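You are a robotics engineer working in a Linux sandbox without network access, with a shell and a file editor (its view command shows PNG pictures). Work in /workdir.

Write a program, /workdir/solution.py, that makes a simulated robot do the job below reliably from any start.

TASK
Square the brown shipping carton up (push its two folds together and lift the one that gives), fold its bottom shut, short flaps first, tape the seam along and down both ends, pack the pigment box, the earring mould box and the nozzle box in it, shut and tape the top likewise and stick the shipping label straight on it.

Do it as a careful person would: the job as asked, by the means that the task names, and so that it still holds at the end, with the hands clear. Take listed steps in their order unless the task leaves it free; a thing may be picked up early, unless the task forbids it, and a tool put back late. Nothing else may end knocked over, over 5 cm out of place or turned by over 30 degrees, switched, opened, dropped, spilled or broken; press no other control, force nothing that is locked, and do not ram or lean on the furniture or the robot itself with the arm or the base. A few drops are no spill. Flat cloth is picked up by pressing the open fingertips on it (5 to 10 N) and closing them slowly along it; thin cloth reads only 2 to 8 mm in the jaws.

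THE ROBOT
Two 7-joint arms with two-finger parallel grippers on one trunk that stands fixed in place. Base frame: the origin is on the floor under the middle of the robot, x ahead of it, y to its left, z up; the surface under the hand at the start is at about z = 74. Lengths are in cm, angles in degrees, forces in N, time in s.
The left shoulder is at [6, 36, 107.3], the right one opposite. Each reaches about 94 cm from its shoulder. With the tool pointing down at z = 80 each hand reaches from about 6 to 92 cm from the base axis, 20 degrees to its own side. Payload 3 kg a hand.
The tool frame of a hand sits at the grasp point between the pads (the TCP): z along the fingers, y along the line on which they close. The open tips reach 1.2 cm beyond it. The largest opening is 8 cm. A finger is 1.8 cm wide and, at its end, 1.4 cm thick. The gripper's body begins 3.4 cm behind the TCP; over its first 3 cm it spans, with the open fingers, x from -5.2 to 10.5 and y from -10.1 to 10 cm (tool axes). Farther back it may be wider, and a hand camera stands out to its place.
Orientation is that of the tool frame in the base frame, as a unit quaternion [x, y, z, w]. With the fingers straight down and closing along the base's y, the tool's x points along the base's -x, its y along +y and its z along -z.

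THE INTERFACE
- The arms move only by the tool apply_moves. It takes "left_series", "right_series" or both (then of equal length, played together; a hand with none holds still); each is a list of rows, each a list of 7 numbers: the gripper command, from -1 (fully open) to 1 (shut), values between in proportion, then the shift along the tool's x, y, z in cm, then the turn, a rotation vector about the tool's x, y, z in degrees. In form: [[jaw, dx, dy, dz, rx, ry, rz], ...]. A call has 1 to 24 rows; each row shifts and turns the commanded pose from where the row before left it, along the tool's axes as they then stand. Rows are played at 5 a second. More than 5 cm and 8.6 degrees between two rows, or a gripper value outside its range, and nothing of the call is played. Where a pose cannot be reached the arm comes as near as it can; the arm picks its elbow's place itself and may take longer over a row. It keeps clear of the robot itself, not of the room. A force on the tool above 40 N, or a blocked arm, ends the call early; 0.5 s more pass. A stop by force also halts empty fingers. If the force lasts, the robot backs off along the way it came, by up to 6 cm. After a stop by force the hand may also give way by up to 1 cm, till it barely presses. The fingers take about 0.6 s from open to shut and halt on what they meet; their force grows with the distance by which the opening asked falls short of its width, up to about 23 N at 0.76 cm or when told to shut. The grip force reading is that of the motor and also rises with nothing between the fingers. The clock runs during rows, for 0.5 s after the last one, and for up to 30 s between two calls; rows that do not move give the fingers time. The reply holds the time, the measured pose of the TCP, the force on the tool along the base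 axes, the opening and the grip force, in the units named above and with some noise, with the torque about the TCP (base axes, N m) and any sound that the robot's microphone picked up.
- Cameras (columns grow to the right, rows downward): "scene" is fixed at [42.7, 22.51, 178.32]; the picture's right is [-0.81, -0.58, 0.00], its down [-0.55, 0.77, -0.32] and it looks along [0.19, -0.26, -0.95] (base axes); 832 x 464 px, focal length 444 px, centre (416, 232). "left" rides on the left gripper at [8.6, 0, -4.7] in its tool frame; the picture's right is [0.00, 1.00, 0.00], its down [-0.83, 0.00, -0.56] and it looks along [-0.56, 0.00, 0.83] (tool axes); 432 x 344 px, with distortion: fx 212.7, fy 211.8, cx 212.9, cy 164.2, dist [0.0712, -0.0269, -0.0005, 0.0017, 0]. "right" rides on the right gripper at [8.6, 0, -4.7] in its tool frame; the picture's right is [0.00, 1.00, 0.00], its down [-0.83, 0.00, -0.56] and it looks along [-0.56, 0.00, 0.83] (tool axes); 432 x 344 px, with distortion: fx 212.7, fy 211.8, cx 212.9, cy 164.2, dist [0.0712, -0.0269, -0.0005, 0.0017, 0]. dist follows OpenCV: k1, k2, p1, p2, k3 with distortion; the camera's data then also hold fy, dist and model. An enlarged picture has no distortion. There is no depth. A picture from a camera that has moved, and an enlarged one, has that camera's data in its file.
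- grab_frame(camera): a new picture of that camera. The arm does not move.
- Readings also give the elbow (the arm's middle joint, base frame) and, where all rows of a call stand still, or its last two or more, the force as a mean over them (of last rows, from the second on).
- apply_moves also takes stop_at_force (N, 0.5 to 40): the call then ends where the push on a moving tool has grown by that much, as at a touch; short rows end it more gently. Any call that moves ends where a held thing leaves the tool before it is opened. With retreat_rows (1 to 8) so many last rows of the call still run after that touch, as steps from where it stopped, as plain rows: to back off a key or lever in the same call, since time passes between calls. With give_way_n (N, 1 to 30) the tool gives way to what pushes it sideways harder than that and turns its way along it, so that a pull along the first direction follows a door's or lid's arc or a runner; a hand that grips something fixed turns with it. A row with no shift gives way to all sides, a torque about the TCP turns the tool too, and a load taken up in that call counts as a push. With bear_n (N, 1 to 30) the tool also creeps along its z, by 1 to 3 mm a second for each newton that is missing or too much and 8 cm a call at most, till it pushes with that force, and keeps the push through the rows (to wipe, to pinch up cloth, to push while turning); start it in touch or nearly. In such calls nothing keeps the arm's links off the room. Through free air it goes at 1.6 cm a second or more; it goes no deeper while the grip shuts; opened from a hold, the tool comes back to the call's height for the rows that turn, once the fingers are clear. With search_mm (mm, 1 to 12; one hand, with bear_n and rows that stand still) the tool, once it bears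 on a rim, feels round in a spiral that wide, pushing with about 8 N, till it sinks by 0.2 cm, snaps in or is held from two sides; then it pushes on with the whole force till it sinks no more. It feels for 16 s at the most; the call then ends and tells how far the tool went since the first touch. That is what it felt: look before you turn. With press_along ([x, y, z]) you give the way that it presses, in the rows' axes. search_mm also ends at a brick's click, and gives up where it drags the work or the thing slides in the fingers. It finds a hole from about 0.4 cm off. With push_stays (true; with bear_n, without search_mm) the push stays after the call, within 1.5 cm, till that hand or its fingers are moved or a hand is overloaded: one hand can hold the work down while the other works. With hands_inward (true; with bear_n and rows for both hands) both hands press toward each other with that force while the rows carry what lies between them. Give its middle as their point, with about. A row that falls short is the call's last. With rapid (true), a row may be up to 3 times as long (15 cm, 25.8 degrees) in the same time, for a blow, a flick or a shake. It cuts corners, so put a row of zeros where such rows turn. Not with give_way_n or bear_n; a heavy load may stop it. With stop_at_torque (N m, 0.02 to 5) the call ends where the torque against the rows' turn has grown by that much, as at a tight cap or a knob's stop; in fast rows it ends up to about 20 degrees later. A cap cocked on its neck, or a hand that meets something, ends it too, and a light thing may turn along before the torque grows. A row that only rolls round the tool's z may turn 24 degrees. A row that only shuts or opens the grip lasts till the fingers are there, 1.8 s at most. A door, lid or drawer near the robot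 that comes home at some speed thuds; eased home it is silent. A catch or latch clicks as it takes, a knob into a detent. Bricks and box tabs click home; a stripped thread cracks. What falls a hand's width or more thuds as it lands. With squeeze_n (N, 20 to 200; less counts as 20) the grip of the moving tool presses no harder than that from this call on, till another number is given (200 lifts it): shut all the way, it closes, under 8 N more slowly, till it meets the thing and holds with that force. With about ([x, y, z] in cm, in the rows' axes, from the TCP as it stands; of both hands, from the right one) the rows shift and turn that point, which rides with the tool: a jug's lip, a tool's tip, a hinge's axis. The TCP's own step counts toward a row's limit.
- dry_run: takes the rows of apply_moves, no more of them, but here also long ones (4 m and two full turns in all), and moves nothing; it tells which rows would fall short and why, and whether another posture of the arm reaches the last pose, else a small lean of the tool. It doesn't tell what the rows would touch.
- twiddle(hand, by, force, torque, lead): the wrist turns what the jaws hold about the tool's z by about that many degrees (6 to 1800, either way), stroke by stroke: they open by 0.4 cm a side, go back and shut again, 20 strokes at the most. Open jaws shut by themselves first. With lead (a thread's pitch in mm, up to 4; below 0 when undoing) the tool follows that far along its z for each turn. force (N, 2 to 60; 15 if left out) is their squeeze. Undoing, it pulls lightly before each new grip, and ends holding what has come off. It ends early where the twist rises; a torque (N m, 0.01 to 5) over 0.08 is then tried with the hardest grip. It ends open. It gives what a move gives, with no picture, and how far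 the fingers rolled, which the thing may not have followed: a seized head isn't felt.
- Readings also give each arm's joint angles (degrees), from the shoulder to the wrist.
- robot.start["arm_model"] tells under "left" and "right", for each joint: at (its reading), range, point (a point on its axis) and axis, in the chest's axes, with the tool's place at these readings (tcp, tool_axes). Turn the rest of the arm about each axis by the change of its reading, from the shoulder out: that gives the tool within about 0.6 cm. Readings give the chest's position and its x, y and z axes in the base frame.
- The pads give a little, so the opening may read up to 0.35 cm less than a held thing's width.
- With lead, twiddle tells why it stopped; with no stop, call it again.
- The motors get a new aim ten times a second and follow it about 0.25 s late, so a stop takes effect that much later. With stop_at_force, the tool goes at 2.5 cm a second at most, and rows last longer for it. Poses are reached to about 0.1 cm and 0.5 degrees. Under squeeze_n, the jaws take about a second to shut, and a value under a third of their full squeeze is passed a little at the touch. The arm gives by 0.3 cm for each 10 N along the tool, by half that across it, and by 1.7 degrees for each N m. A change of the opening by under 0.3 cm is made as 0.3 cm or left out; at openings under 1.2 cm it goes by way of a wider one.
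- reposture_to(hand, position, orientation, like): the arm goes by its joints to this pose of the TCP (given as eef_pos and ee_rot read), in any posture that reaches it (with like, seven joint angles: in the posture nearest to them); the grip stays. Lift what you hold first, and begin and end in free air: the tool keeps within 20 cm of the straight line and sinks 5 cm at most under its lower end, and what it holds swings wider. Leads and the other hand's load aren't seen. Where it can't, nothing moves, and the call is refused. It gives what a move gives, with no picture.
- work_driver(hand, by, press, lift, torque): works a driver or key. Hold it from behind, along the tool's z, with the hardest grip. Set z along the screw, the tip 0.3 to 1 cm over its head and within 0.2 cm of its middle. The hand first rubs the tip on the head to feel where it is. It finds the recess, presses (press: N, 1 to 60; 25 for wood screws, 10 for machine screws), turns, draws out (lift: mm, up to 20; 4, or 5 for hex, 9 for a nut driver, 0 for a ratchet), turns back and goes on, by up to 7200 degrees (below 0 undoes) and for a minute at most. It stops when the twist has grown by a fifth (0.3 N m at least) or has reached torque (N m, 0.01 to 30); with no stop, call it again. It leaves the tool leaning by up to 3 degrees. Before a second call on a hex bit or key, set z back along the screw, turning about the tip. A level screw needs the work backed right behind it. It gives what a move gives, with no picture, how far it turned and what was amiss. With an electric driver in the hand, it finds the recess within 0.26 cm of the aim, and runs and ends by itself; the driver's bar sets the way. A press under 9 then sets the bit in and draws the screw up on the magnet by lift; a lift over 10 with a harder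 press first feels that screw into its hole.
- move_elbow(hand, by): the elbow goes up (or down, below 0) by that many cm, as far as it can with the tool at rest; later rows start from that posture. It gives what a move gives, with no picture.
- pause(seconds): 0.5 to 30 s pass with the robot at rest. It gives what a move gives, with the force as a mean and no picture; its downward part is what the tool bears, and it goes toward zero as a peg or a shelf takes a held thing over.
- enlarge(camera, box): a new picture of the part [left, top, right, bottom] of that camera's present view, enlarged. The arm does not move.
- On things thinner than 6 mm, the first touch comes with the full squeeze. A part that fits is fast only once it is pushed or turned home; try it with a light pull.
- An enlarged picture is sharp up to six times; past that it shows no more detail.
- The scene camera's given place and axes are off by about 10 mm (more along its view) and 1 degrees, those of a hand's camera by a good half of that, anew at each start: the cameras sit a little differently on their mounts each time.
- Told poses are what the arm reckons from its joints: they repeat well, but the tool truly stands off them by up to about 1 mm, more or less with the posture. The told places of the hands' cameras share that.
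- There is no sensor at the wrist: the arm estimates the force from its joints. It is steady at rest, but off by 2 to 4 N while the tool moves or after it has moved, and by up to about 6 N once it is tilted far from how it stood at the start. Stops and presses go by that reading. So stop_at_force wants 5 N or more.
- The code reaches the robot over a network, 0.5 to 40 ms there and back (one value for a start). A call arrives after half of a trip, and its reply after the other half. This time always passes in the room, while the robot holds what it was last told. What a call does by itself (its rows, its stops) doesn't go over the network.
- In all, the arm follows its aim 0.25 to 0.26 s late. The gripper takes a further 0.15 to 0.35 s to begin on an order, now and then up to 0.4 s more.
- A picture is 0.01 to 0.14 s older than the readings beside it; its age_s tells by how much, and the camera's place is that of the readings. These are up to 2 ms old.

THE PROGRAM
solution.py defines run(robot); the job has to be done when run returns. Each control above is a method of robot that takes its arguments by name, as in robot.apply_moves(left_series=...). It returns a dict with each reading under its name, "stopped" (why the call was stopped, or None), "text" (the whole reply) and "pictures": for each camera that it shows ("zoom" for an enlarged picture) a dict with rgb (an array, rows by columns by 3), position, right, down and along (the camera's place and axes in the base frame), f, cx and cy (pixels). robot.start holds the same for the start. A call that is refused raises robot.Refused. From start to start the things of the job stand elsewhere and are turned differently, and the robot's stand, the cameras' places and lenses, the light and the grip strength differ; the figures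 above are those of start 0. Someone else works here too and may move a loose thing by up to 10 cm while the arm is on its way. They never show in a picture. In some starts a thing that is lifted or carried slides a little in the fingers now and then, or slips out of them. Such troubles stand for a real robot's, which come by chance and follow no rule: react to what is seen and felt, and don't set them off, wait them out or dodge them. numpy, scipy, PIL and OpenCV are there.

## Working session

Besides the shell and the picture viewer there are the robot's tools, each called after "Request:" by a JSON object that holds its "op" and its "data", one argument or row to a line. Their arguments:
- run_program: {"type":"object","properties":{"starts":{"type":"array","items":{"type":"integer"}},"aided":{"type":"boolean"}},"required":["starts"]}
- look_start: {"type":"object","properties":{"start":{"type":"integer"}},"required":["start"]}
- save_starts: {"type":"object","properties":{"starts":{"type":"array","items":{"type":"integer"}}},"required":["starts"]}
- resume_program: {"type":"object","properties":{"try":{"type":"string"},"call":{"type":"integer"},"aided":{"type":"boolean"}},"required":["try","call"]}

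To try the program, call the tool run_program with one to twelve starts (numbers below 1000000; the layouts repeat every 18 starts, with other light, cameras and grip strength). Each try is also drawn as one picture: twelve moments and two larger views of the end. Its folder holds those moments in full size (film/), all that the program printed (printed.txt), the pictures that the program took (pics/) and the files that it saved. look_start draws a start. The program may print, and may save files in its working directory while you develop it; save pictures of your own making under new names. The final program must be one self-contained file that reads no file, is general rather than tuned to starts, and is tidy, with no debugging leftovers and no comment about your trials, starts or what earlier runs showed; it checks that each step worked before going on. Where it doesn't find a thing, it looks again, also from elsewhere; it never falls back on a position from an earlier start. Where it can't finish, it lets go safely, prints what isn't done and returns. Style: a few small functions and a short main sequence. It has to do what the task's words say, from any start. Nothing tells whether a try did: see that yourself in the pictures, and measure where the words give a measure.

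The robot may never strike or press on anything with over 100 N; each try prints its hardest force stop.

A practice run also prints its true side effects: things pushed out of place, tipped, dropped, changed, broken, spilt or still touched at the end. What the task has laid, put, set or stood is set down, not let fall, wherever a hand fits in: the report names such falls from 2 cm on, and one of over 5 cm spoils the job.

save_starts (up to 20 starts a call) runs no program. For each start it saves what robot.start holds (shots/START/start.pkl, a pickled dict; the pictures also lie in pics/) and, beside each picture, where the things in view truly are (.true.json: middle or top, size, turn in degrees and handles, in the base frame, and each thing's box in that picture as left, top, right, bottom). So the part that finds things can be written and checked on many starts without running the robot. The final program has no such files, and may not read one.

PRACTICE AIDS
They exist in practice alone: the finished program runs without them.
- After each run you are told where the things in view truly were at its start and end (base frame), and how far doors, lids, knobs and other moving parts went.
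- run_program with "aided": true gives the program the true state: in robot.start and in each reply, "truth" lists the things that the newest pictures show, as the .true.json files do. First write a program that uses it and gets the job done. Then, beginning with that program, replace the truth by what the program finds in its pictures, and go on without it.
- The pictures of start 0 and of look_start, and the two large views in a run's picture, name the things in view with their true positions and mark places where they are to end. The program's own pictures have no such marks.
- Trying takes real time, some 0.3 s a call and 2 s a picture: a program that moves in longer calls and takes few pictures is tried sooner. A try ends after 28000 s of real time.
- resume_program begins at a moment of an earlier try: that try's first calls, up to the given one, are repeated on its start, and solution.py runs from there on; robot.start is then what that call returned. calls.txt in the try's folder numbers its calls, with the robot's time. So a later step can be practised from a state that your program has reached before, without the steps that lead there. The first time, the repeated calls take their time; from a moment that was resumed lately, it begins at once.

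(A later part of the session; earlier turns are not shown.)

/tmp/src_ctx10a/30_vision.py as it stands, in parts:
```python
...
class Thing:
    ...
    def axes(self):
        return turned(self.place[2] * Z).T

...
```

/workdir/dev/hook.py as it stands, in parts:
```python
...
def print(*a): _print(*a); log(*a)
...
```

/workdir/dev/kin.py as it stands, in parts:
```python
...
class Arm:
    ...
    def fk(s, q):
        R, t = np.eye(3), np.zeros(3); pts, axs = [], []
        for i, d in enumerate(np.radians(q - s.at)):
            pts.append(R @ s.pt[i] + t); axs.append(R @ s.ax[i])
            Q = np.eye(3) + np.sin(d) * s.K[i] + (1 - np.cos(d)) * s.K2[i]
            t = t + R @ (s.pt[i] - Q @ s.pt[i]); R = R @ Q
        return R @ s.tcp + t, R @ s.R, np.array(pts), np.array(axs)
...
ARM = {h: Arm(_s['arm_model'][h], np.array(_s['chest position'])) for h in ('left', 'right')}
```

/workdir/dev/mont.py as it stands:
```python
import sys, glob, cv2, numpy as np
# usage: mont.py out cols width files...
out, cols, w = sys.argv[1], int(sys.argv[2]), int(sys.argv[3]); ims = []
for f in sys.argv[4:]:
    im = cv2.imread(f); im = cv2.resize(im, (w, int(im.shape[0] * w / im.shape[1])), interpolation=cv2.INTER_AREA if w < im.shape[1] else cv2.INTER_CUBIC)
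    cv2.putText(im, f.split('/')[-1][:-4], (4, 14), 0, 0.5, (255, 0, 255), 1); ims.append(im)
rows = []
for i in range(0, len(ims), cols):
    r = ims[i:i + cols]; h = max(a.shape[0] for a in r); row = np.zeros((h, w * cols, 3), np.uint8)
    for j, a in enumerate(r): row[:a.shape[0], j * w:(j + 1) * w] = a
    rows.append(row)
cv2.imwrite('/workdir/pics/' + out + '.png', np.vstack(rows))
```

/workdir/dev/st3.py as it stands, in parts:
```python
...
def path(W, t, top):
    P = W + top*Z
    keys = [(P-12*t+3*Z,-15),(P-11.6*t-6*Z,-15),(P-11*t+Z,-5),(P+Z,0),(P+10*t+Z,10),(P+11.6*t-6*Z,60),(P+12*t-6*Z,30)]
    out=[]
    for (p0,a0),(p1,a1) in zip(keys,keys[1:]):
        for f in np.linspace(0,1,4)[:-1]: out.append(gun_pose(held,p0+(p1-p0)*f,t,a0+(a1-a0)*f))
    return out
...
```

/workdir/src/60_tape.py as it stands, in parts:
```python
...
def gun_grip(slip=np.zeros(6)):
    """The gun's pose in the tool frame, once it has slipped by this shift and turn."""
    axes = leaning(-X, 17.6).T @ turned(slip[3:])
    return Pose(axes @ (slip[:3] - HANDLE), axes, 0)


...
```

Request:
{"op": "run_program", "data": {
  "starts": [1,3,10],
  "aided": true
}}

```text
start 1: the program ran to its end; ended at 491 s after 263 calls; force stops 2, the hardest at 54 N; side effects: pressed on class walls with the arm or base; picture: runs/084_start1/film.png
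truly, at the start (base frame, cm): pigment box middle [60.6, -15.7, 75.7], turned -90.0 degrees; brown shipping carton inside top [31.6, -18.5, 81.3], turned -73.0 degrees; earring mould box middle [62.2, -27.9, 75.5], turned -140.0 degrees; nozzle box middle [56.8, -7.1, 75.4], turned -175.0 degrees; shipping label middle [39.1, 32.7, 81.5], turned -78.0 degrees; brown shipping carton back wall middle [40.1, -30.5, 75.1], turned to 178.0 degrees (shut 90.0, open 0.0); brown shipping carton back top flap middle [48.3, -27.9, 75.1], turned to 0.0 degrees (shut 90.0, open 0.0); red tape gun middle [44.1, 11.6, 76.9], turned -4.0 degrees; brown shipping carton back bottom flap middle [31.8, -33.1, 75.1], turned to 0.0 degrees (shut 90.0, open 0.0); brown shipping carton front top flap middle [44.1, -14.6, 74.2], turned to 0.0 degrees (shut 90.0, open 0.0); brown shipping carton left top flap middle [42.8, -11.8, 74.8], turned to 0.0 degrees (shut 90.0, open 0.0); brown shipping carton left wall middle [35.0, -14.3, 74.8], turned to 2.0 degrees (shut 90.0, open 0.0); brown shipping carton front bottom flap middle [27.6, -19.8, 74.2], turned to 0.0 degrees (shut 90.0, open 0.0); brown shipping carton left bottom flap middle [27.1, -16.8, 74.8], turned to 0.0 degrees (shut 90.0, open 0.0); leaflet middle [79.0, -15.9, 87.3], turned -91.0 degrees; label feeder middle [42.6, 33.5, 77.7], turned -78.0 degrees
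truly, at the end (base frame, cm): brown shipping carton middle [41.5, -17.6, 86.1], turned -156.0 degrees; pigment box middle [60.7, -16.2, 75.7], turned -89.0 degrees; brown shipping carton inside top [44.4, -24.2, 90.6], turned -156.0 degrees; earring mould box middle [62.2, -27.9, 75.5], turned -140.0 degrees; nozzle box middle [56.6, -10.1, 75.4], turned -165.0 degrees; shipping label middle [39.1, 32.7, 81.5], turned -78.0 degrees; brown shipping carton right bottom flap middle [38.4, -27.0, 90.8], turned to 90.0 degrees (shut 90.0, open 0.0); brown shipping carton right wall middle [35.1, -28.4, 86.1], turned to 89.3 degrees (shut 90.0, open 0.0); brown shipping carton back bottom flap middle [45.8, -27.5, 91.2], turned to 90.3 degrees (shut 90.0, open 0.0); brown shipping carton back wall middle [47.3, -30.8, 86.1], turned to 90.7 degrees (shut 90.0, open 0.0); brown shipping carton front bottom flap middle [43.0, -20.9, 91.2], turned to 90.3 degrees (shut 90.0, open 0.0); label feeder middle [42.6, 33.5, 77.7], turned -78.0 degrees; brown shipping carton right top flap middle [35.1, -28.4, 77.9], turned to 0.0 degrees (shut 90.0, open 0.0); brown shipping carton left bottom flap middle [50.4, -21.5, 90.8], turned to 90.0 degrees (shut 90.0, open 0.0); brown shipping carton back top flap middle [47.2, -30.7, 77.5], turned to 1.5 degrees (shut 90.0, open 0.0)
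truly, parts that move: brown shipping carton back wall turns from 90 (shut) to 0 (open) degrees: 178 at the start, 45 to 178 on the way, 90.7 at the end; brown shipping carton back top flap turns from 90 (shut) to 0 (open) degrees: 0 at the start, -0.3 to 3.1 on the way, 1.5 at the end; brown shipping carton back bottom flap turns from 90 (shut) to 0 (open) degrees: 0 at the start, -96.2 to 90.3 on the way, 90.3 at the end; brown shipping carton front top flap turns from 90 (shut) to 0 (open) degrees: 0 at the start, -0.7 to 1.6 on the way, -0 at the end; brown shipping carton left top flap turns from 90 (shut) to 0 (open) degrees: 0 at the start, 0 to 0 on the way, 0 at the end; brown shipping carton left wall turns from 90 (shut) to 0 (open) degrees: 2 at the start, 2 to 135 on the way, 89.3 at the end; brown shipping carton front bottom flap turns from 90 (shut) to 0 (open) degrees: 0 at the start, -96.1 to 90.8 on the way, 90.3 at the end; brown shipping carton left bottom flap turns from 90 (shut) to 0 (open) degrees: 0 at the start, 0 to 110.2 on the way, 90 at the end
Trying to tape the bottom: a move was stopped: stopped in row 6 (right hand): the force on the tool passed its limit at 54 N (the readings are from after the stop); the commanded pose is now the measured one
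Trying to tape the bottom: a move was stopped: stopped in row 14 (right hand): the force on the tool passed its limit at 44 N (the readings are from after the stop); the commanded pose is now the measured one
While backing off: a move was stopped: stopped in row 1 (left hand): the arm was blocked (hand on the other arm); the commanded pose is now the measured one
Trying to tape the bottom: it found no way there; nothing moved
FAILED tape the bottom

start 3: the program ran to its end; ended at 205 s after 107 calls; force stops 1, the hardest at 40 N; side effects: none; picture: runs/084_start3/film.png
truly, at the start (base frame, cm): brown shipping carton middle [64.0, -23.5, 74.2], turned -89.0 degrees; pigment box middle [70.0, -4.1, 75.7], turned -62.0 degrees; brown shipping carton inside top [59.5, -23.5, 81.3], turned -89.0 degrees; earring mould box middle [82.7, -19.2, 75.5], turned -104.0 degrees; nozzle box middle [81.4, -3.9, 75.4], turned 135.0 degrees; shipping label middle [67.3, 27.6, 81.5], turned -86.0 degrees; brown shipping carton back bottom flap middle [55.6, -37.6, 75.1], turned to 0.0 degrees (shut 90.0, open 0.0); brown shipping carton front bottom flap middle [55.3, -23.6, 74.2], turned to 0.0 degrees (shut 90.0, open 0.0); brown shipping carton left bottom flap middle [55.7, -20.6, 74.8], turned to 0.0 degrees (shut 90.0, open 0.0); red tape gun middle [68.9, 10.8, 76.9], turned -7.0 degrees; brown shipping carton back wall middle [64.2, -37.4, 75.1], turned to 178.0 degrees (shut 90.0, open 0.0); brown shipping carton left wall middle [63.9, -20.4, 74.8], turned to 2.0 degrees (shut 90.0, open 0.0); label feeder middle [70.8, 27.9, 77.7], turned -86.0 degrees; brown shipping carton back top flap middle [72.9, -37.3, 75.1], turned to 0.0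 degrees (shut 90.0, open 0.0); brown shipping carton front top flap middle [72.6, -23.3, 74.2], turned to 0.0 degrees (shut 90.0, open 0.0); brown shipping carton left top flap middle [72.2, -20.3, 74.8], turned to 0.0 degrees (shut 90.0, open 0.0)
truly, at the end (base frame, cm): brown shipping carton middle [54.0, -28.3, 86.1], turned -91.0 degrees; pigment box middle [70.0, -3.5, 75.7], turned -62.0 degrees; brown shipping carton inside top [61.2, -28.4, 90.6], turned -91.0 degrees; earring mould box middle [82.7, -19.2, 75.5], turned -104.0 degrees; nozzle box middle [81.4, -3.9, 75.4], turned 135.0 degrees; shipping label middle [67.3, 27.6, 81.5], turned -86.0 degrees; brown shipping carton right bottom flap middle [61.1, -38.6, 94.4], turned to -0.0 degrees (shut 90.0, open 0.0); brown shipping carton front bottom flap middle [54.0, -28.3, 94.8], turned to 0.2 degrees (shut 90.0, open 0.0); brown shipping carton right wall middle [61.1, -38.6, 86.1], turned to 90.0 degrees (shut 90.0, open 0.0)
truly, parts that move: brown shipping carton back bottom flap turns from 90 (shut) to 0 (open) degrees: 0 at the start, 0 to 0 on the way, 0 at the end; brown shipping carton front bottom flap turns from 90 (shut) to 0 (open) degrees: 0 at the start, 0 to 0.2 on the way, 0.2 at the end; brown shipping carton left bottom flap turns from 90 (shut) to 0 (open) degrees: 0 at the start, 0 to 0 on the way, -0 at the end; brown shipping carton back wall turns from 90 (shut) to 0 (open) degrees: 178 at the start, 45 to 178 on the way, 90 at the end; brown shipping carton left wall turns from 90 (shut) to 0 (open) degrees: 2 at the start, 2 to 135 on the way, 90 at the end; brown shipping carton back top flap turns from 90 (shut) to 0 (open) degrees: 0 at the start, 0 to 0.1 on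 the way, 0.1 at the end; brown shipping carton front top flap turns from 90 (shut) to 0 (open) degrees: 0 at the start, 0 to 0.4 on the way, 0.4 at the end; brown shipping carton left top flap turns from 90 (shut) to 0 (open) degrees: 0 at the start, 0 to 0 on the way, -0 at the end
Trying to stand it up: a move was stopped: stopped in row 5 (left hand): the force on the tool passed its limit at 40 N (the readings are from after the stop); the commanded pose is now the measured one
Trying to stand it up: a move was stopped: stopped in row 2 (left hand): the arm was blocked (arm near the other arm); the commanded pose is now the measured one
Trying to stand it up: a move was stopped: stopped in row 2 (left hand): the arm was blocked (arm near the other arm); the commanded pose is now the measured one
FAILED stand it up

start 10: the program ran to its end; ended at 523 s after 279 calls; force stops 0; side effects: none; picture: runs/084_start10/film.png
truly, at the start (base frame, cm): brown shipping carton middle [52.1, -30.2, 74.2], turned -55.0 degrees; pigment box middle [58.7, -9.2, 75.7], turned 148.0 degrees; brown shipping carton inside top [48.5, -32.8, 81.3], turned -55.0 degrees; earring mould box middle [75.1, -18.8, 75.5], turned 60.0 degrees; nozzle box middle [71.9, -3.8, 75.4], turned 155.0 degrees; shipping label middle [58.4, 27.6, 81.5], turned -94.0 degrees; red tape gun middle [56.9, 11.0, 76.9], turned -2.0 degrees; brown shipping carton left bottom flap middle [43.6, -32.5, 74.8], turned to 0.0 degrees (shut 90.0, open 0.0); brown shipping carton front bottom flap middle [45.0, -35.2, 74.2], turned to 0.0 degrees (shut 90.0, open 0.0); brown shipping carton back bottom flap middle [53.2, -46.6, 75.1], turned to 0.0 degrees (shut 90.0, open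 0.0); label feeder middle [62.0, 27.4, 77.7], turned -94.0 degrees; brown shipping carton left wall middle [50.3, -27.7, 74.8], turned to 2.0 degrees (shut 90.0, open 0.0); brown shipping carton back wall middle [60.2, -41.6, 75.1], turned to 178.0 degrees (shut 90.0, open 0.0); brown shipping carton left top flap middle [57.1, -23.0, 74.8], turned to 0.0 degrees (shut 90.0, open 0.0); brown shipping carton front top flap middle [59.1, -25.2, 74.2], turned to 0.0 degrees (shut 90.0, open 0.0); brown shipping carton back top flap middle [67.2, -36.6, 75.1], turned to 0.0 degrees (shut 90.0, open 0.0)
truly, at the end (base frame, cm): brown shipping carton middle [52.3, -28.7, 86.1], turned -169.0 degrees; pigment box middle [58.7, -7.6, 75.7], turned 149.0 degrees; earring mould box middle [75.1, -18.8, 75.5], turned 60.0 degrees; nozzle box middle [71.8, -5.2, 75.4], turned 164.0 degrees; shipping label middle [58.4, 27.6, 81.5], turned -94.0 degrees; brown shipping carton right bottom flap middle [47.1, -37.2, 90.9], turned to 88.3 degrees (shut 90.0, open 0.0); brown shipping carton right wall middle [43.6, -37.8, 86.1], turned to 88.0 degrees (shut 90.0, open 0.0); brown shipping carton back bottom flap middle [54.2, -40.2, 93.5], turned to 49.9 degrees (shut 90.0, open 0.0); brown shipping carton front bottom flap middle [52.9, -31.5, 93.5], turned to 51.1 degrees (shut 90.0, open 0.0); brown shipping carton back wall middle [54.7, -42.9, 86.1], turned to 92.0 degrees (shut 90.0, open 0.0); brown shipping carton right top flap middle [43.6, -37.8, 77.9], turned to -0.0 degrees (shut 90.0, open 0.0); brown shipping carton left bottom flap middle [60.0, -34.4, 90.9], turned to 88.3 degrees (shut 90.0, open 0.0); brown shipping carton back top flap middle [54.7, -42.9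, 77.5], turned to 0.6 degrees (shut 90.0, open 0.0); brown shipping carton left wall middle [63.5, -33.8, 86.1], turned to 88.0 degrees (shut 90.0, open 0.0); brown shipping carton front top flap middle [52.4, -28.8, 77.5], turned to 0.7 degrees (shut 90.0, open 0.0)
truly, parts that move: brown shipping carton left bottom flap turns from 90 (shut) to 0 (open) degrees: 0 at the start, 0 to 111.9 on the way, 88.3 at the end; brown shipping carton front bottom flap turns from 90 (shut) to 0 (open) degrees: 0 at the start, -94.7 to 90.5 on the way, 51.1 at the end; brown shipping carton back bottom flap turns from 90 (shut) to 0 (open) degrees: 0 at the start, -96.2 to 90.3 on the way, 49.9 at the end; brown shipping carton left wall turns from 90 (shut) to 0 (open) degrees: 2 at the start, 2 to 135 on the way, 88 at the end; brown shipping carton back wall turns from 90 (shut) to 0 (open) degrees: 178 at the start, 45 to 178 on the way, 92 at the end; brown shipping carton left top flap turns from 90 (shut) to 0 (open) degrees: 0 at the start, 0 to 0 on the way, 0 at the end; brown shipping carton front top flap turns from 90 (shut) to 0 (open) degrees: 0 at the start, 0 to 1.7 on the way, 0.7 at the end; brown shipping carton back top flap turns from 90 (shut) to 0 (open) degrees: 0 at the start, 0 to 2.5 on the way, 0.6 at the end
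Trying to tape the bottom: a hand could not get where it had to
Trying to tape the bottom: a hand could not get where it had to
Trying to tape the bottom: a hand could not get where it had to
FAILED tape the bottom
```

```bash
cd /workdir; python3 dev/sum.py 084
```

```text
##### 084_start1
== 7 fold the long bottom flaps call 152 t 262
   . 162 push:902 l[-5  2 14] r[-2 -5 22]
== 8 tape the bottom call 171 t 301
   . 200 lay_tape:1025  heard: rip stopped in row 6 (right hand): the force on the tool passed its limit at 54 N 
Trying to tape the bottom: a move was stopped: stopped in row 6 (right hand): the force on the tool passed its limit at 54 N 
   . 246 lay_tape:1025 l[-1  0 23] r[20 -7 19] heard: rip
   . 247 lay_tape:1026  stopped in row 14 (right hand): the force on the tool passed its limit at 44 N 
   . 250 travel:263  stopped in row 12 (left hand): the arm was blocked
   . 251 reposture:269  stopped (left hand): the arm was blocked
   . 252 lay_gun_down:966  heard: snap stopped in row 15 (left hand): the arm was blocked (hand on the other arm)
Trying to tape the bottom: a move was stopped: stopped in row 14 (right hand): the force on the tool passed its limit at 44 N 
   . 253 <lambda>:1233  stopped in row 1 (left hand): the arm was blocked (hand on the other arm)
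While backing off: a move was stopped: stopped in row 1 (left hand): the arm was blocked (hand on the other arm)
   . 254 travel:263  heard: thud, thud stopped in row 2 (left hand): the arm was blocked (forearm on something outside)
   . 255 reposture:269  stopped (left hand): the arm was blocked (forearm on something outside)
   . 256 reposture:269  stopped (left hand): the arm was blocked (forearm on something outside)
   . 257 travel:263  stopped in row 2 (left hand): the arm was blocked (forearm on something outside)
Trying to tape the bottom: it found no way there; nothing moved
   . 259 travel:263  stopped in row 3 (left hand): the arm was blocked
FAILED tape the bottom
carton 0:[37,-16,-72] 1:[40,-29,-73] 2:[39,-29,-86] 2:[44,-22,90] 3:[44,-22,35] 7:[44,-23,25]
##### 084_start10
== 1 square the carton up call 34 t 44
   . 41 square_up:703 l[-10  16   3] r[10 -9 -1]
== 8 tape the bottom call 173 t 308
   . 193 lay_tape:1014  left hand (row 4: the arm is stretched; short by 0.5 cm and 0.0 degrees)
   . 198 lay_gun_down:966  heard: thud stopped in row 22 (right hand): the held thing left the tool
Trying to tape the bottom: a hand could not get where it had to
   . 228 lay_tape:1014  left hand (row 4: the arm is stretched; short by 0.5 cm and 0.0 degrees)
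Trying to tape the bottom: a hand could not get where it had to
   . 265 lay_tape:1014  left hand (row 4: the arm is stretched; short by 0.5 cm and 0.0 degrees)
Trying to tape the bottom: a hand could not get where it had to
FAILED tape the bottom
carton 0:[50,-32,-54] 1:[56,-35,-54] 2:[54,-35,-80] 2:[53,-36,90] 3:[54,-36,6] 7:[54,-36,11]
##### 084_start3
== 2 stand it up call 56 t 92
   . 67 flip:767 l[-1  6  2] r[ 3 -6 -4] stopped in row 5 (left hand): the force on the tool passed its limit at 40 N 
Trying to stand it up: a move was stopped: stopped in row 5 (left hand): the force on the tool passed its limit at 40 N 
  L11 carton q0.32 [ 64 -27 -88  91] err [10.06  0.86  2.78]
  L12 carton q0.55 [ 64 -33  -1  99] err [10.31 -4.25  0.16]
   . 84 travel:263  stopped in row 2 (left hand): the arm was blocked (arm near the other arm)
Trying to stand it up: a move was stopped: stopped in row 2 (left hand): the arm was blocked (arm near the other arm)
  L13 carton q0.26 [ 64 -33  -1  99] err [10.31 -4.25  0.16]
  L14 carton q0.55 [ 64 -33  -1  99] err [10.31 -4.25  0.15]
   . 101 travel:263  stopped in row 2 (left hand): the arm was blocked (arm near the other arm)
Trying to stand it up: a move was stopped: stopped in row 2 (left hand): the arm was blocked (arm near the other arm)
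FAILED stand it up
carton 0:[61,-22,-88] 1:[64,-28,-88] 2:[64,-33,-1]
```

```bash
cd /workdir && sed -n '/== 8/,$p' runs/084_start1/log.txt | cut -c1-200 | head -75; sed -n '/^18[0-9]/,/^209/p' runs/084_start1/joints.txt; sed -n '/^24[4-9]/,/^254/p' runs/084_start1/joints.txt
```

```text
== 8 tape the bottom call 171 t 301
  L24 tape gu q1.00 [44 12 -4] err [ 0.17  0.09 -0.24] 
  L25 tape gu q0.96 [44 12 -4] err [-0.07  0.16 -0.16] 
   . 181 rise:258 r[ 2 -1 -4]
  L26 grip q0.75 roller [-17.67  -3.28   5.58] true [-17.62  -3.31   5.76]
     roller 187 [14.03  0.02  7.89] F [-2.1  1.6 -3.6]
  L27 carton q0.90 [ 44 -23  24  90  50  74  49  77] err [-0.04  0.04 -0.57] BBF=50 FBF=50 LBF=87 RBF=87
     roller 190 [13.56  0.03 -4.29] F [-2.6  1.4 -3.2]
     roller 191 [13.56  0.03 -4.28] F [-1.7  0.3 -2.8]
     roller 192 [13.55  0.06 -4.26] F [-2.   0.4 -2.7]
     roller 193 [11.16  0.   -4.27] F [ 2.7  1.5 -3.1]
     roller 194 [11.07 -0.08 -0.99] F [ 2.6  2.2 -4. ]
     roller 195 [6.33 0.14 1.15] F [-0.3  0.5 10.2]
     roller 196 [6.29 0.16 1.15] F [-1.1  0.8 11.1]
     roller 197 [6.3  0.16 1.16] F [-1.2  1.4 10.6]
     roller 198 [6.27 0.09 1.16] F [-1.   0.3  9.6]
   . 199 lay_tape:1025  heard: rip, rip, rip, rip
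     roller 199 [-6.51  0.05  0.6 ] F [-1.3  1.3  3.8]
   . 200 lay_tape:1025  heard: rip stopped in row 6 (right hand): the force on the tool passed its limit at 54 N (the readings are from after the stop); the commanded pose is now the measured one
     roller 200 [-8.46  0.05  1.29] F [ 0.8 -0.8  6.5]
   . 205 lay_gun_down:966  heard: snap
Trying to tape the bottom: a move was stopped: stopped in row 6 (right hand): the force on the tool passed its limit at 54 N (the readings are from after the stop); the commanded pose is now the measu
  L28 carton q0.93 [ 44 -24  26  89  71  82  79  84] err [-0.14 -0.01 -0.79] 
  L29 tape gu q1.00 [45 12 -5] err [ 0.08  0.04 -0.28] 
  L30 tape gu q0.99 [45 12 -5] err [-0.19  0.14 -0.1 ] 
  L31 grip q0.75 roller [-17.74  -3.28   5.63] true [-17.74  -3.32   5.59]
     roller 233 [14.23  0.02  7.86] F [-1.7  1.5 -3.3]
  L32 carton q0.91 [ 44 -24  26  90  79  84  76  84] err [-0.16 -0.05 -1.12] 
     roller 236 [13.66 -0.04 -4.22] F [-1.7  0.6 -2.9]
     roller 237 [13.63 -0.05 -4.19] F [-2.3  0.3 -3.4]
     roller 238 [13.62 -0.05 -4.19] F [-2.2  0.4 -3.2]
     roller 239 [11.19  0.07 -4.17] F [ 2.5  1.2 -3.3]
     roller 240 [11.13  0.05 -0.99] F [ 0.8  1.2 -4.7]
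   . 241 lay_tape:1020  heard: rip, rip, rip
     roller 241 [6.19 0.19 1.17] F [0.3 1.  6.4]
     roller 242 [6.21 0.18 1.18] F [-0.1  1.9  7.2]
     roller 243 [5.98 0.13 1.16] F [-1.2  2.3  6.6]
     roller 244 [5.94 0.1  1.16] F [-1.4  0.9  5.7]
   . 245 lay_tape:1025  heard: rip, rip, rip, rip
     roller 245 [-6.31  0.15  0.84] F [-1.3  0.6  4.1]
   . 246 lay_tape:1025 l[-1  0 23] r[20 -7 19] heard: rip
     roller 246 [-9.49  0.35  1.19] F [ 15.2 -14.8  19.2]
   . 247 lay_tape:1026  stopped in row 14 (right hand): the force on the tool passed its limit at 44 N (the readings are from after the stop); the commanded pose is now the measured one
     roller 247 [-12.75   0.34  -0.55] F [-1.2 -7.3 -0.6]
   . 250 travel:263  stopped in row 12 (left hand): the arm was blocked; the commanded pose is now the measured one
   . 251 reposture:269  stopped (left hand): the arm was blocked; the commanded pose is now the measured one
   . 252 lay_gun_down:966  heard: snap stopped in row 15 (left hand): the arm was blocked (hand on the other arm); the commanded pose is now the measured one
Trying to tape the bottom: a move was stopped: stopped in row 14 (right hand): the force on the tool passed its limit at 44 N (the readings are from after the stop); the commanded pose is now the meas
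   . 253 <lambda>:1233  stopped in row 1 (left hand): the arm was blocked (hand on the other arm); the commanded pose is now the measured one
While backing off: a move was stopped: stopped in row 1 (left hand): the arm was blocked (hand on the other arm); the commanded pose is now the measured one
   . 254 travel:263  heard: thud, thud stopped in row 2 (left hand): the arm was blocked (forearm on something outside); the commanded pose is now the measured one
   . 255 reposture:269  stopped (left hand): the arm was blocked (forearm on something outside); the commanded pose is now the measured one
   . 256 reposture:269  stopped (left hand): the arm was blocked (forearm on something outside); the commanded pose is now the measured one
   . 257 travel:263  stopped in row 2 (left hand): the arm was blocked (forearm on something outside); the commanded pose is now the measured one
Trying to tape the bottom: it found no way there; nothing moved
   . 259 travel:263  stopped in row 3 (left hand): the arm was blocked; the commanded pose is now the measured one
FAILED tape the bottom
180 grip:252 -30 -46 0 157 0 68 -31 | -71 -50 134 121 50 21 32 |
181 rise:258 -30 -46 0 157 0 68 -31 | -37 -33 86 120 24 53 42 |
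182 tape_seam:1043 -30 -46 0 157 0 68 -31 | -45 10 48 109 59 96 50 |
183 measure_grip:979 11 -8 15 104 35 63 -62 | -45 10 48 109 59 96 50 |
185 measure_grip:979 5 -26 36 120 18 44 -4 | -45 10 48 108 59 96 50 |
187 lay_tape:1010 -23 -9 85 124 -1 45 43 | -45 10 48 109 59 96 50 |
190 lay_tape:1012 -23 -9 84 124 -1 45 43 | -41 18 45 116 54 84 40 |
191 lay_tape:1014 -70 -36 127 101 25 46 27 | -41 18 45 116 54 84 40 |
192 lay_tape:1015 -73 -41 130 102 30 41 25 | -41 18 45 116 54 84 40 |
193 lay_tape:1017 -73 -41 130 102 30 41 25 | -43 14 45 121 55 87 36 |
194 lay_tape:1018 -73 -41 130 102 30 41 25 | -44 10 45 120 57 91 38 |
195 lay_tape:1020 -73 -41 130 102 30 41 25 | -47 0 42 126 61 99 35 |
196 lay_tape:1022 -73 -40 130 102 28 41 26 | -47 -1 42 126 61 99 35 |
197 lay_tape:1023 -82 -21 141 123 55 16 -52 | -47 -1 42 126 61 99 35 |
198 lay_tape:1024 -79 -26 139 121 68 16 -62 | -47 -1 42 126 61 99 36 |
199 lay_tape:1025 -79 -26 139 121 69 16 -62 | -54 -32 21 161 51 119 -17 |
200 lay_tape:1025 -79 -26 139 121 69 15 -62 | -55 -32 15 163 45 121 -26 |
201 lay_gun_down:964 -79 -26 139 121 69 16 -62 | -56 -41 12 158 47 133 -16 |
202 rise:258 -53 -10 109 123 30 25 -31 | -55 -41 11 158 47 133 -17 |
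203 travel:263 -40 -48 7 157 6 69 -38 | -55 -41 11 158 47 133 -17 |
204 reposture:269 -31 -46 0 157 0 68 -31 | -55 -41 11 158 47 133 -17 |
205 lay_gun_down:966 -31 -46 0 157 0 68 -31 | -50 -82 108 119 86 52 19 |
206 lay_gun_down:967 -31 -46 0 157 0 68 -31 | -51 -83 110 118 87 51 18 |
207 grip:252 -31 -46 0 157 0 68 -31 | -51 -83 110 118 87 51 19 |
208 <lambda>:1233 -31 -46 0 155 0 71 -31 | -49 -82 108 119 85 52 19 |
209 rise:258 -31 -46 0 155 0 71 -31 | -43 -70 77 117 59 74 22 |
244 lay_tape:1024 1 35 52 119 -68 17 39 | -52 0 46 125 58 100 36 |
245 lay_tape:1025 1 35 52 119 -68 17 39 | -59 -30 25 159 50 121 -20 |
246 lay_tape:1025 1 35 52 119 -68 17 39 | -60 -27 17 162 39 122 -34 |
247 lay_tape:1026 1 35 52 119 -68 17 39 | -63 -23 17 160 32 121 -36 |
248 lay_gun_down:964 1 35 52 119 -68 17 39 | -63 -34 14 156 34 135 -30 |
249 rise:258 -20 28 80 119 -44 31 21 | -63 -34 14 156 34 135 -30 |
250 travel:263 -106 70 133 158 -41 71 31 | -63 -34 14 156 34 135 -31 |
251 reposture:269 -106 70 133 158 -41 71 31 | -63 -34 14 156 34 135 -31 |
252 lay_gun_down:966 -106 70 133 158 -41 71 31 | -48 -82 71 115 69 85 18 |
253 <lambda>:1233 -106 70 133 158 -41 71 31 | -48 -82 71 115 69 85 18 |
254 travel:263 -106 70 133 158 -41 71 31 | -47 -81 71 115 69 85 18 |
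```

View /workdir/runs/084_start1/film.png

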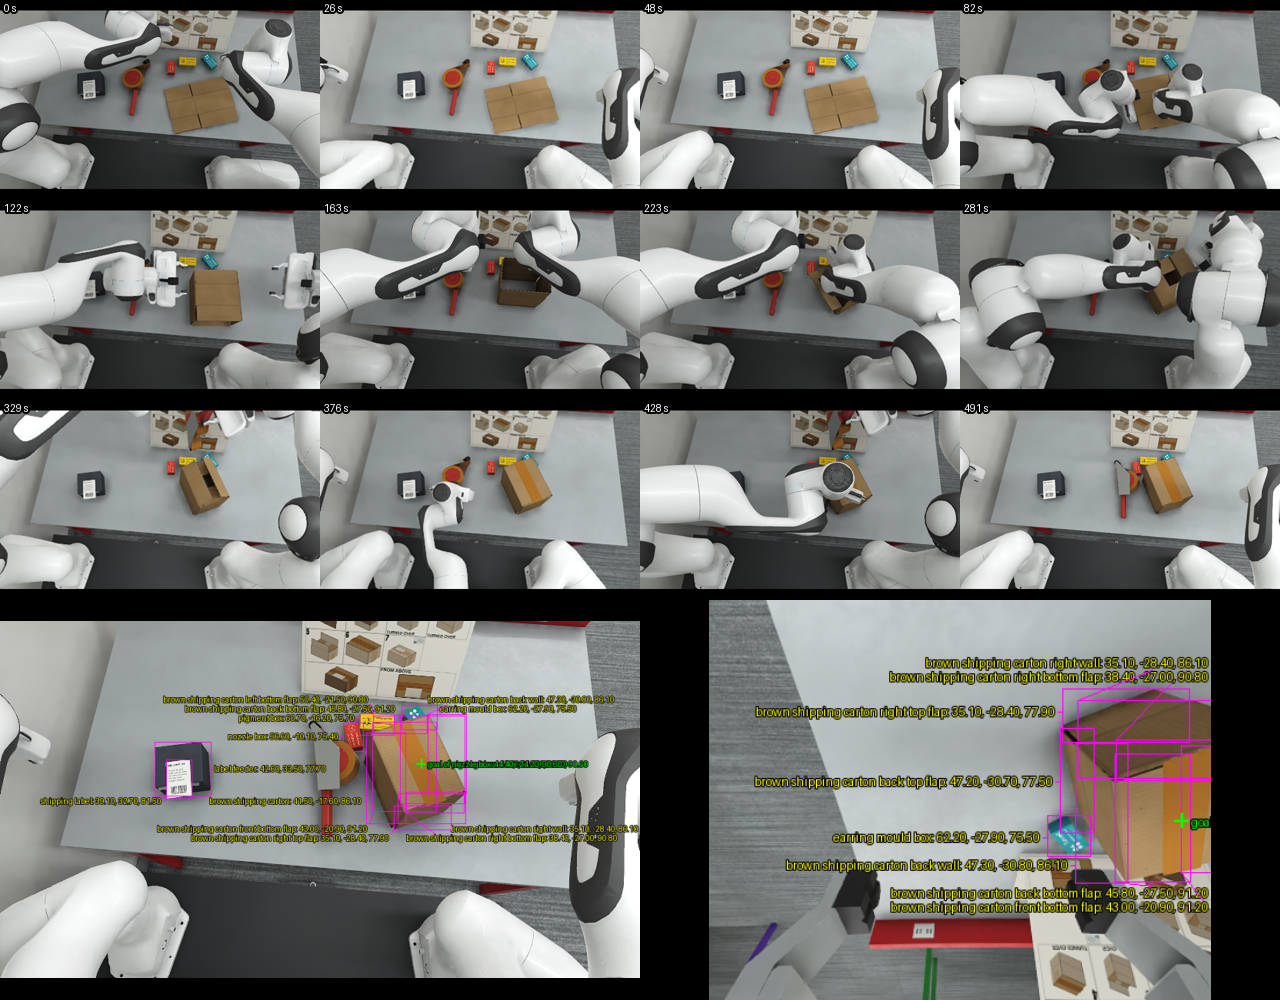

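```bash
cd /workdir/dev && python3 - <<'EOF'
from kin import *; import numpy as np, json, cv2
np.set_printoptions(precision=1, suppress=True)
import sys; sys.path.insert(0,'..'); import solution as S
p,R,pts,ax=ARM['left'].fk(np.array([-106,70,133,158,-41,71,31.])); print('left', p, pts[[2,3,5,6]])
for q in ([-55,-32,15,163,45,121,-26],[-60,-27,17,162,39,122,-34],[-63,-23,17,160,32,121,-36]):
    p,R,pts,ax=ARM['right'].fk(np.array(q,float)); g=S.gun_grip(); print('tcp',p,'handle end', p+R@(g.at+g.axes@[-15.15,-1.77,2.9]), 'elbow',pts[3],'wrist',pts[5], 'cam', p+R@[10.8,0,-7])
print(ARM['right'].pt[:4], ARM['right'].at)
# table's left edge per layout, from the scene picture
EOF
python3 mont.py lay 3 560 ../shots/{1,2,8,12,15,7}/pics/000_scene.png
```

```text
left [ 36.08  22.44 108.57] [[ -2.2   64.55 118.1 ]
 [  4.13  64.36 123.38]
 [ 29.45  34.49 126.37]
 [ 35.11  24.79 118.24]]
tcp [ 25.54 -32.27 107.27] handle end [ 17.91 -35.85 114.26] elbow [  1.99 -26.59 138.31] wrist [ 25.46 -51.47 119.  ] cam [ 18.33 -39.41 115.18]
tcp [ 23.83 -34.06 106.06] handle end [ 16.24 -38.34 112.69] elbow [  4.4  -28.46 139.03] wrist [ 25.51 -53.47 117.31] cam [ 16.8  -41.92 113.45]
tcp [ 22.33 -36.57 105.  ] handle end [ 15.17 -41.01 112.  ] elbow [  5.81 -30.37 139.46] wrist [ 25.51 -55.56 116.64] cam [ 15.91 -44.55 112.81]
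[[  5.98 -36.   107.29]
 [  5.98 -36.   107.29]
 [  6.62 -35.94 138.88]
 [ 14.76 -34.66 138.72]] [  5.3    1.16   3.67 131.22  -0.13  47.62   9.05]
```

```bash
cd /workdir; ls; wc -l src/*; cat src/10_geometry* src/20_motion*
```

```text
__pycache__
dev
log.txt
pics
runs
shots
solution.py
src
start0
  173 src/10_geometry.py
  119 src/20_motion.py
  263 src/30_vision.py
   93 src/40_bench.py
  273 src/50_steps.py
  141 src/60_tape.py
  162 src/70_pack.py
   50 src/90_main.py
    6 src/mk.sh
 1280 total
"""Squares up, folds, tapes, packs and labels a shipping carton with two arms.

Lengths are in cm and angles in degrees. The scene camera tells roughly where things are; the
hand cameras, calibrated on the flat carton, measure them by fitting models to their outlines.
"""
import contextlib
import itertools
import re
from collections import namedtuple

import cv2
import numpy as np
from scipy.spatial import cKDTree
from scipy.spatial.transform import Rotation

X, Y, Z = np.eye(3)
TABLE = 74.0
HANDS = ('left', 'right')
CAMERAS = (*HANDS, 'scene')
SIDE = {'left': 1, 'right': -1}
SHOULDER = {'left': np.array([6, 36, 107.3]), 'right': np.array([6, -36, 107.3])}
CAMERA = np.array([8.6, 0, -4.7])       # in the tool frame, as are the next two
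TIP = np.array([0, 0, 1.2])
TIP_EDGE = np.array([-0.9, 0, 1.2])
REACH = (22.5, 71.2)                    # least and most, from the shoulder to the wrist
SAFE = TABLE + 33                       # hands travel at this height
TRUNK = 27                              # what is seen nearer than this x belongs to the robot
TRIES = 6

LONG, SHORT, FLAP, CARD = 20.0, 14.0, 7.1, 0.36
HALF_WALL = 5.05                        # of a long wall; the short ones are one card lower at each end
FLAT = 2                                # the skew of the flat carton
FLAPS = {'skew': 3, 'right': 4, 'far': 5, 'left': 6, 'near': 7}     # where these angles stand in the carton's place
UPRIGHT = [0, 0, 0, 130, 0, 50, -45]    # joints, elbow up and tool down
CLAMPING = {'left': [30, 40, 0, 110, 120, 60], 'right': [0, 45, 0, 100, 70, 95]}    # joints, hands facing each other
TIPPING = (245, 335)                    # the hands' roll before and after they tip the carton up
HANDLE = np.array([-4.2, -1.77, 2.9])   # where the tape gun is gripped, in its own frame
ROLLER = np.array([14.15, -5.05, 2.9])
DEEPEST = 7.0                           # a hand's TCP gets no nearer than this to the table inside the carton
LABEL = (9.5, 6)
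BOXES = {'pigment box': ('yellow', (9, 4.5, 3.5)), 'earring mould box': ('teal', (8.5, 4.8, 3)),
         'nozzle box': ('red', (7, 4, 2.8))}

Pose = namedtuple('Pose', 'at axes gap')


class Trouble(Exception):
    """A step did not go as planned."""


def require(condition, complaint):
    if not condition:
        raise Trouble(complaint)


# ---------------------------------------------------------------------------------- geometry

def sin(angle):
    return np.sin(np.radians(angle))


def cos(angle):
    return np.cos(np.radians(angle))


def unit(vector):
    return vector / max(np.linalg.norm(vector), 1e-9)


def heading(angle):
    return np.array([cos(angle), sin(angle), 0])


def bearing(vector):
    return np.degrees(np.arctan2(vector[1], vector[0]))


def turned(vector):
    """The rotation matrix of a rotation vector."""
    return Rotation.from_rotvec(vector, degrees=True).as_matrix()


def turn_of(matrix):
    return Rotation.from_matrix(matrix).as_rotvec(degrees=True)


def frame(z, x):
    z = unit(z)
    x = unit(x - z * (x @ z))
    return np.column_stack([x, np.cross(z, x), z])


def leaning(side, angle=0):
    """Tool axes pointing down, with the camera on the given side and the wrist leaning that way."""
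    return frame(-cos(angle) * Z - sin(angle) * side, side)


def touching(point, axes, gap, tip=TIP):
    return Pose(point - axes @ tip, axes, gap)


def shifted(pose, by):
    return pose._replace(at=pose.at + by)


def block(low, high, origin=np.zeros(3), axes=np.eye(3)):
    return origin + np.array(list(itertools.product(*zip(low, high)))) @ np.array(axes)


def disc(x, y, radius, low, high):
    return np.array([[x, y, z] + radius * heading(a) for z in (low, high) for a in range(0, 360, 15)])


def wrist_of(pose):
    return pose.at - 20.7 * pose.axes[:, 2]


def arm_spheres(hand, pose):
    """Centres and radii of spheres round the hand and forearm, and the wrist's distance from the shoulder."""
    parts = [(0, side * (pose.gap / 2 + 0.7), z, 1.0) for side in (1, -1) for z in (0.3, -1, -2.3)]
    parts += [(0, y, z, 2.5) for y in (-7.8, -4, 0, 4, 7.8) for z in (-5.8, -8.5)]
    parts += [(9, 0, -6.9, 2.5), (5, 0, -9, 2), (-4, 0, -6.4, 2.2)] + [(0, 0, z, 5.2) for z in (-14, -19, -24)]
    parts = np.array(parts)
    wrist = wrist_of(pose) + 8.8 * frame(pose.axes[:, 2], SHOULDER[hand] - wrist_of(pose))[:, 0]
    stretch = np.linalg.norm(SHOULDER[hand] - wrist)
    up, _, back = frame(SHOULDER[hand] - wrist, Z).T
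    bend = np.arccos(min(1, (stretch ** 2 + 39.3 ** 2 - 32.7 ** 2) / (2 * 39.3 * stretch)))
    forearm = wrist + np.outer([0, 7, 14, 21, 28], np.cos(bend) * back + np.sin(bend) * up)
    return np.vstack([pose.at + parts[:, :3] @ pose.axes.T, forearm]), np.r_[parts[:, 3], [6] * 5], stretch


def spare_reach(hand, pose):
    stretch = arm_spheres(hand, pose)[2]
    return min(stretch - REACH[0], REACH[1] - stretch)


def raised(hand, pose):
    """The pose lifted to the height of travel, and drawn in where the arm would be stretched there."""
    pose = shifted(pose, Z * max(0, SAFE - pose.at[2]))
    return shifted(pose, unit(SHOULDER[hand] - wrist_of(pose)) * max(0, arm_spheres(hand, pose)[2] + 1.5 - REACH[1]))


def left_bend(pose):
    """By what angle the left tool points to the left of its arm; a flat tool can't lie in line with the arm."""
    return (bearing(pose.axes[:, 2]) - bearing(wrist_of(pose) - SHOULDER['left']) + 180) % 360 - 180


def attitude(hand, pose):
    """The tool's lean (a rotation vector's x and y), its heading, and how far that is from the wrist's dead zone."""
    lean = unit(np.cross(-Z, pose.axes[:, 2])) * np.degrees(np.arccos(min(1, -pose.axes[2, 2])))
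    dead = bearing(wrist_of(pose) - SHOULDER[hand]) - 45 * SIDE[hand]
    twist = (bearing(turned(-lean) @ pose.axes[:, 0]) - dead) % 360
    return lean + Z * (dead + twist), min(twist, 360 - twist)


def point_cloud(solids):
    return cKDTree(np.vstack([np.linspace(a, b, 13) for solid in solids
                              for a, b in itertools.combinations(solid[::max(1, len(solid) // 16)], 2)]))


def margin(cloud, **poses):
    """The least room that these poses (hand=list) leave to the cloud and to the limit of the arm's reach."""
    least = np.inf
    for hand in poses:
        for pose in poses[hand]:
            centres, radii, _ = arm_spheres(hand, pose)
            least = min(least, spare_reach(hand, pose), np.min(cloud.query(centres)[0] - radii))
    return least


def choose(options, room, enough=1.0):
    """The first option that has enough room, or else the roomiest."""
    return max(options, key=lambda option: min(room(option), enough))

# ------------------------------------------------------------------------------------ motion

def blend(hand, first, last):
    """Tool axes on the way between two poses, never twisting through the wrist's dead zone."""
    turn = turn_of(first.axes.T @ last.axes)
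    if max(first.axes[2, 2], last.axes[2, 2]) > -0.6 or np.linalg.norm(turn) < 15:
        return lambda part: first.axes @ turned(part * turn)

    def axes_at(part, start=attitude(hand, first)[0], end=attitude(hand, last)[0]):
        now = start + part * (end - start)
        return turned(now * [1, 1, 0]) @ leaning(heading(now[2]))
    return axes_at


class Arms:
    """Moves the hands through poses in the base frame and keeps the latest readings."""

    def __init__(self, robot):
        self.robot, self.readings, self.sounds = robot, robot.start, []
        self.aim = {hand: self.pose(hand) for hand in HANDS}

    def pose(self, hand):
        axes = Rotation.from_quat(self.readings[hand + '_ee_rot']).as_matrix()
        return Pose(np.array(self.readings[hand + '_eef_pos']), axes, self.readings[hand + '_finger_gap'])

    def force(self, hand):
        return np.array(self.readings[hand + '_ft_force'])

    def settle(self, *hands):
        """Take the measured pose as the one from which the next rows count."""
        for hand in hands:
            self.aim[hand] = self.pose(hand)._replace(gap=self.aim[hand].gap)

    def note(self, reply):
        self.readings = reply
        for line in re.findall('heard: (.*)', reply['text']):
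            self.sounds += re.findall(r'\w+', line)

    def wait(self, seconds):
        self.note(self.robot.pause(seconds=seconds))

    def move(self, step=4.0, hold=0, left=None, right=None, **options):
        """Lead the hands in step through their poses; tells whether a touch (stop_at_force) ended it."""
        ways = {hand: [self.aim[hand]] + ([way] if isinstance(way, Pose) else list(way))
                for hand, way in zip(HANDS, (left, right)) if way is not None}
        paths = {hand: [] for hand in ways}
        for i in range(1, max(map(len, ways.values()))):
            legs = {hand: (way[min(i - 1, len(way) - 1)], way[min(i, len(way) - 1)]) for hand, way in ways.items()}
            axes = {hand: blend(hand, a, b) for hand, (a, b) in legs.items()}
            swing = max(np.linalg.norm(turn_of(at(part).T @ at(part + 0.1)))
                        for at in axes.values() for part in (0, 0.45, 0.9)) * 10
            length = max(np.linalg.norm(b.at - a.at) for a, b in legs.values())
            count = max(1, int(np.ceil(max(length / step, swing / 7.5) - 1e-6)))
            for hand, (a, b) in legs.items():
                paths[hand] += [Pose(a.at + part * (b.at - a.at), axes[hand](part), b.gap)
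                                for part in np.arange(1, count + 1) / count]
        paths = {hand: path + path[-1:] * hold for hand, path in paths.items()}
        return any(self.play({hand: path[i:i + 24] for hand, path in paths.items()}, options)
                   for i in range(0, max(map(len, paths.values())), 24))

    def play(self, paths, options):
        series = {}
        for hand, path in paths.items():
            series[hand + '_series'] = [
                [float(np.clip(1 - b.gap / 4, -1, 1)), *map(float, a.axes.T @ (b.at - a.at)),
                 *map(float, turn_of(a.axes.T @ b.axes))] for a, b in zip([self.aim[hand]] + path, path)]
        self.note(self.robot.apply_moves(**series, **options))
        self.aim.update({hand: path[-1] for hand, path in paths.items()})
        stopped = self.readings['stopped']
        short = [hand for hand in paths if hand + ' hand out of reach' in self.readings['text']]
        misses = [np.linalg.norm(self.pose(hand).at - self.aim[hand].at) for hand in short]
        self.settle(*(paths if stopped else short))
        require(max(misses, default=0) < 1, 'a hand could not get where it had to')
        require(not stopped or 'stop_at_force' in options, f'a move was stopped: {stopped}')
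        return bool(stopped)

    def grip(self, hand, gap, **options):
        self.move(**{hand: self.aim[hand]._replace(gap=gap)}, hold=4, **options)
        return self.pose(hand).gap

    def rise(self, *hands):
        low = {hand: raised(hand, self.aim[hand]) for hand in hands if self.aim[hand].at[2] < SAFE - 3}
        if low:
            self.move(**low)

    def travel(self, **goals):
        """Go up, across and down to these poses."""
        self.rise(*goals)
        self.move(hold=1, **{hand: [raised(hand, pose), pose] for hand, pose in goals.items()})
        self.settle(*goals)

    def reposture(self, hand, pose, like):
        """Go by the joints to a pose in free air, in the posture nearest to these angles."""
        require(self.pose(hand).at[2] > SAFE - 10, f'the {hand} hand does not come free')
        self.note(self.robot.reposture_to(hand=hand, position=pose.at.tolist(), like=like,
                                          orientation=Rotation.from_matrix(pose.axes).as_quat().tolist()))
        self.settle(hand)

    def retire(self, **goals):
        """Travel to poses in free air and take the usual posture there, with the elbow up."""
        for _ in range(8):
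            with contextlib.suppress(Trouble):
                self.travel(**goals)
            if all(self.pose(hand).at[2] > SAFE - 10 for hand in goals):
                break
        for hand, pose in goals.items():
            self.reposture(hand, pose, UPRIGHT)


def both(pairs):
    """A list of (left, right) poses as the arguments of Arms.move."""
    return dict(zip(HANDS, map(list, zip(*pairs))))


def viewpoint(target, side, distance, slope):
    """The pose from which a hand's camera looks down at the target from that side."""
    return touching(target + distance * (cos(slope) * side + sin(slope) * Z), leaning(side, 56 - slope), 8, CAMERA)
```

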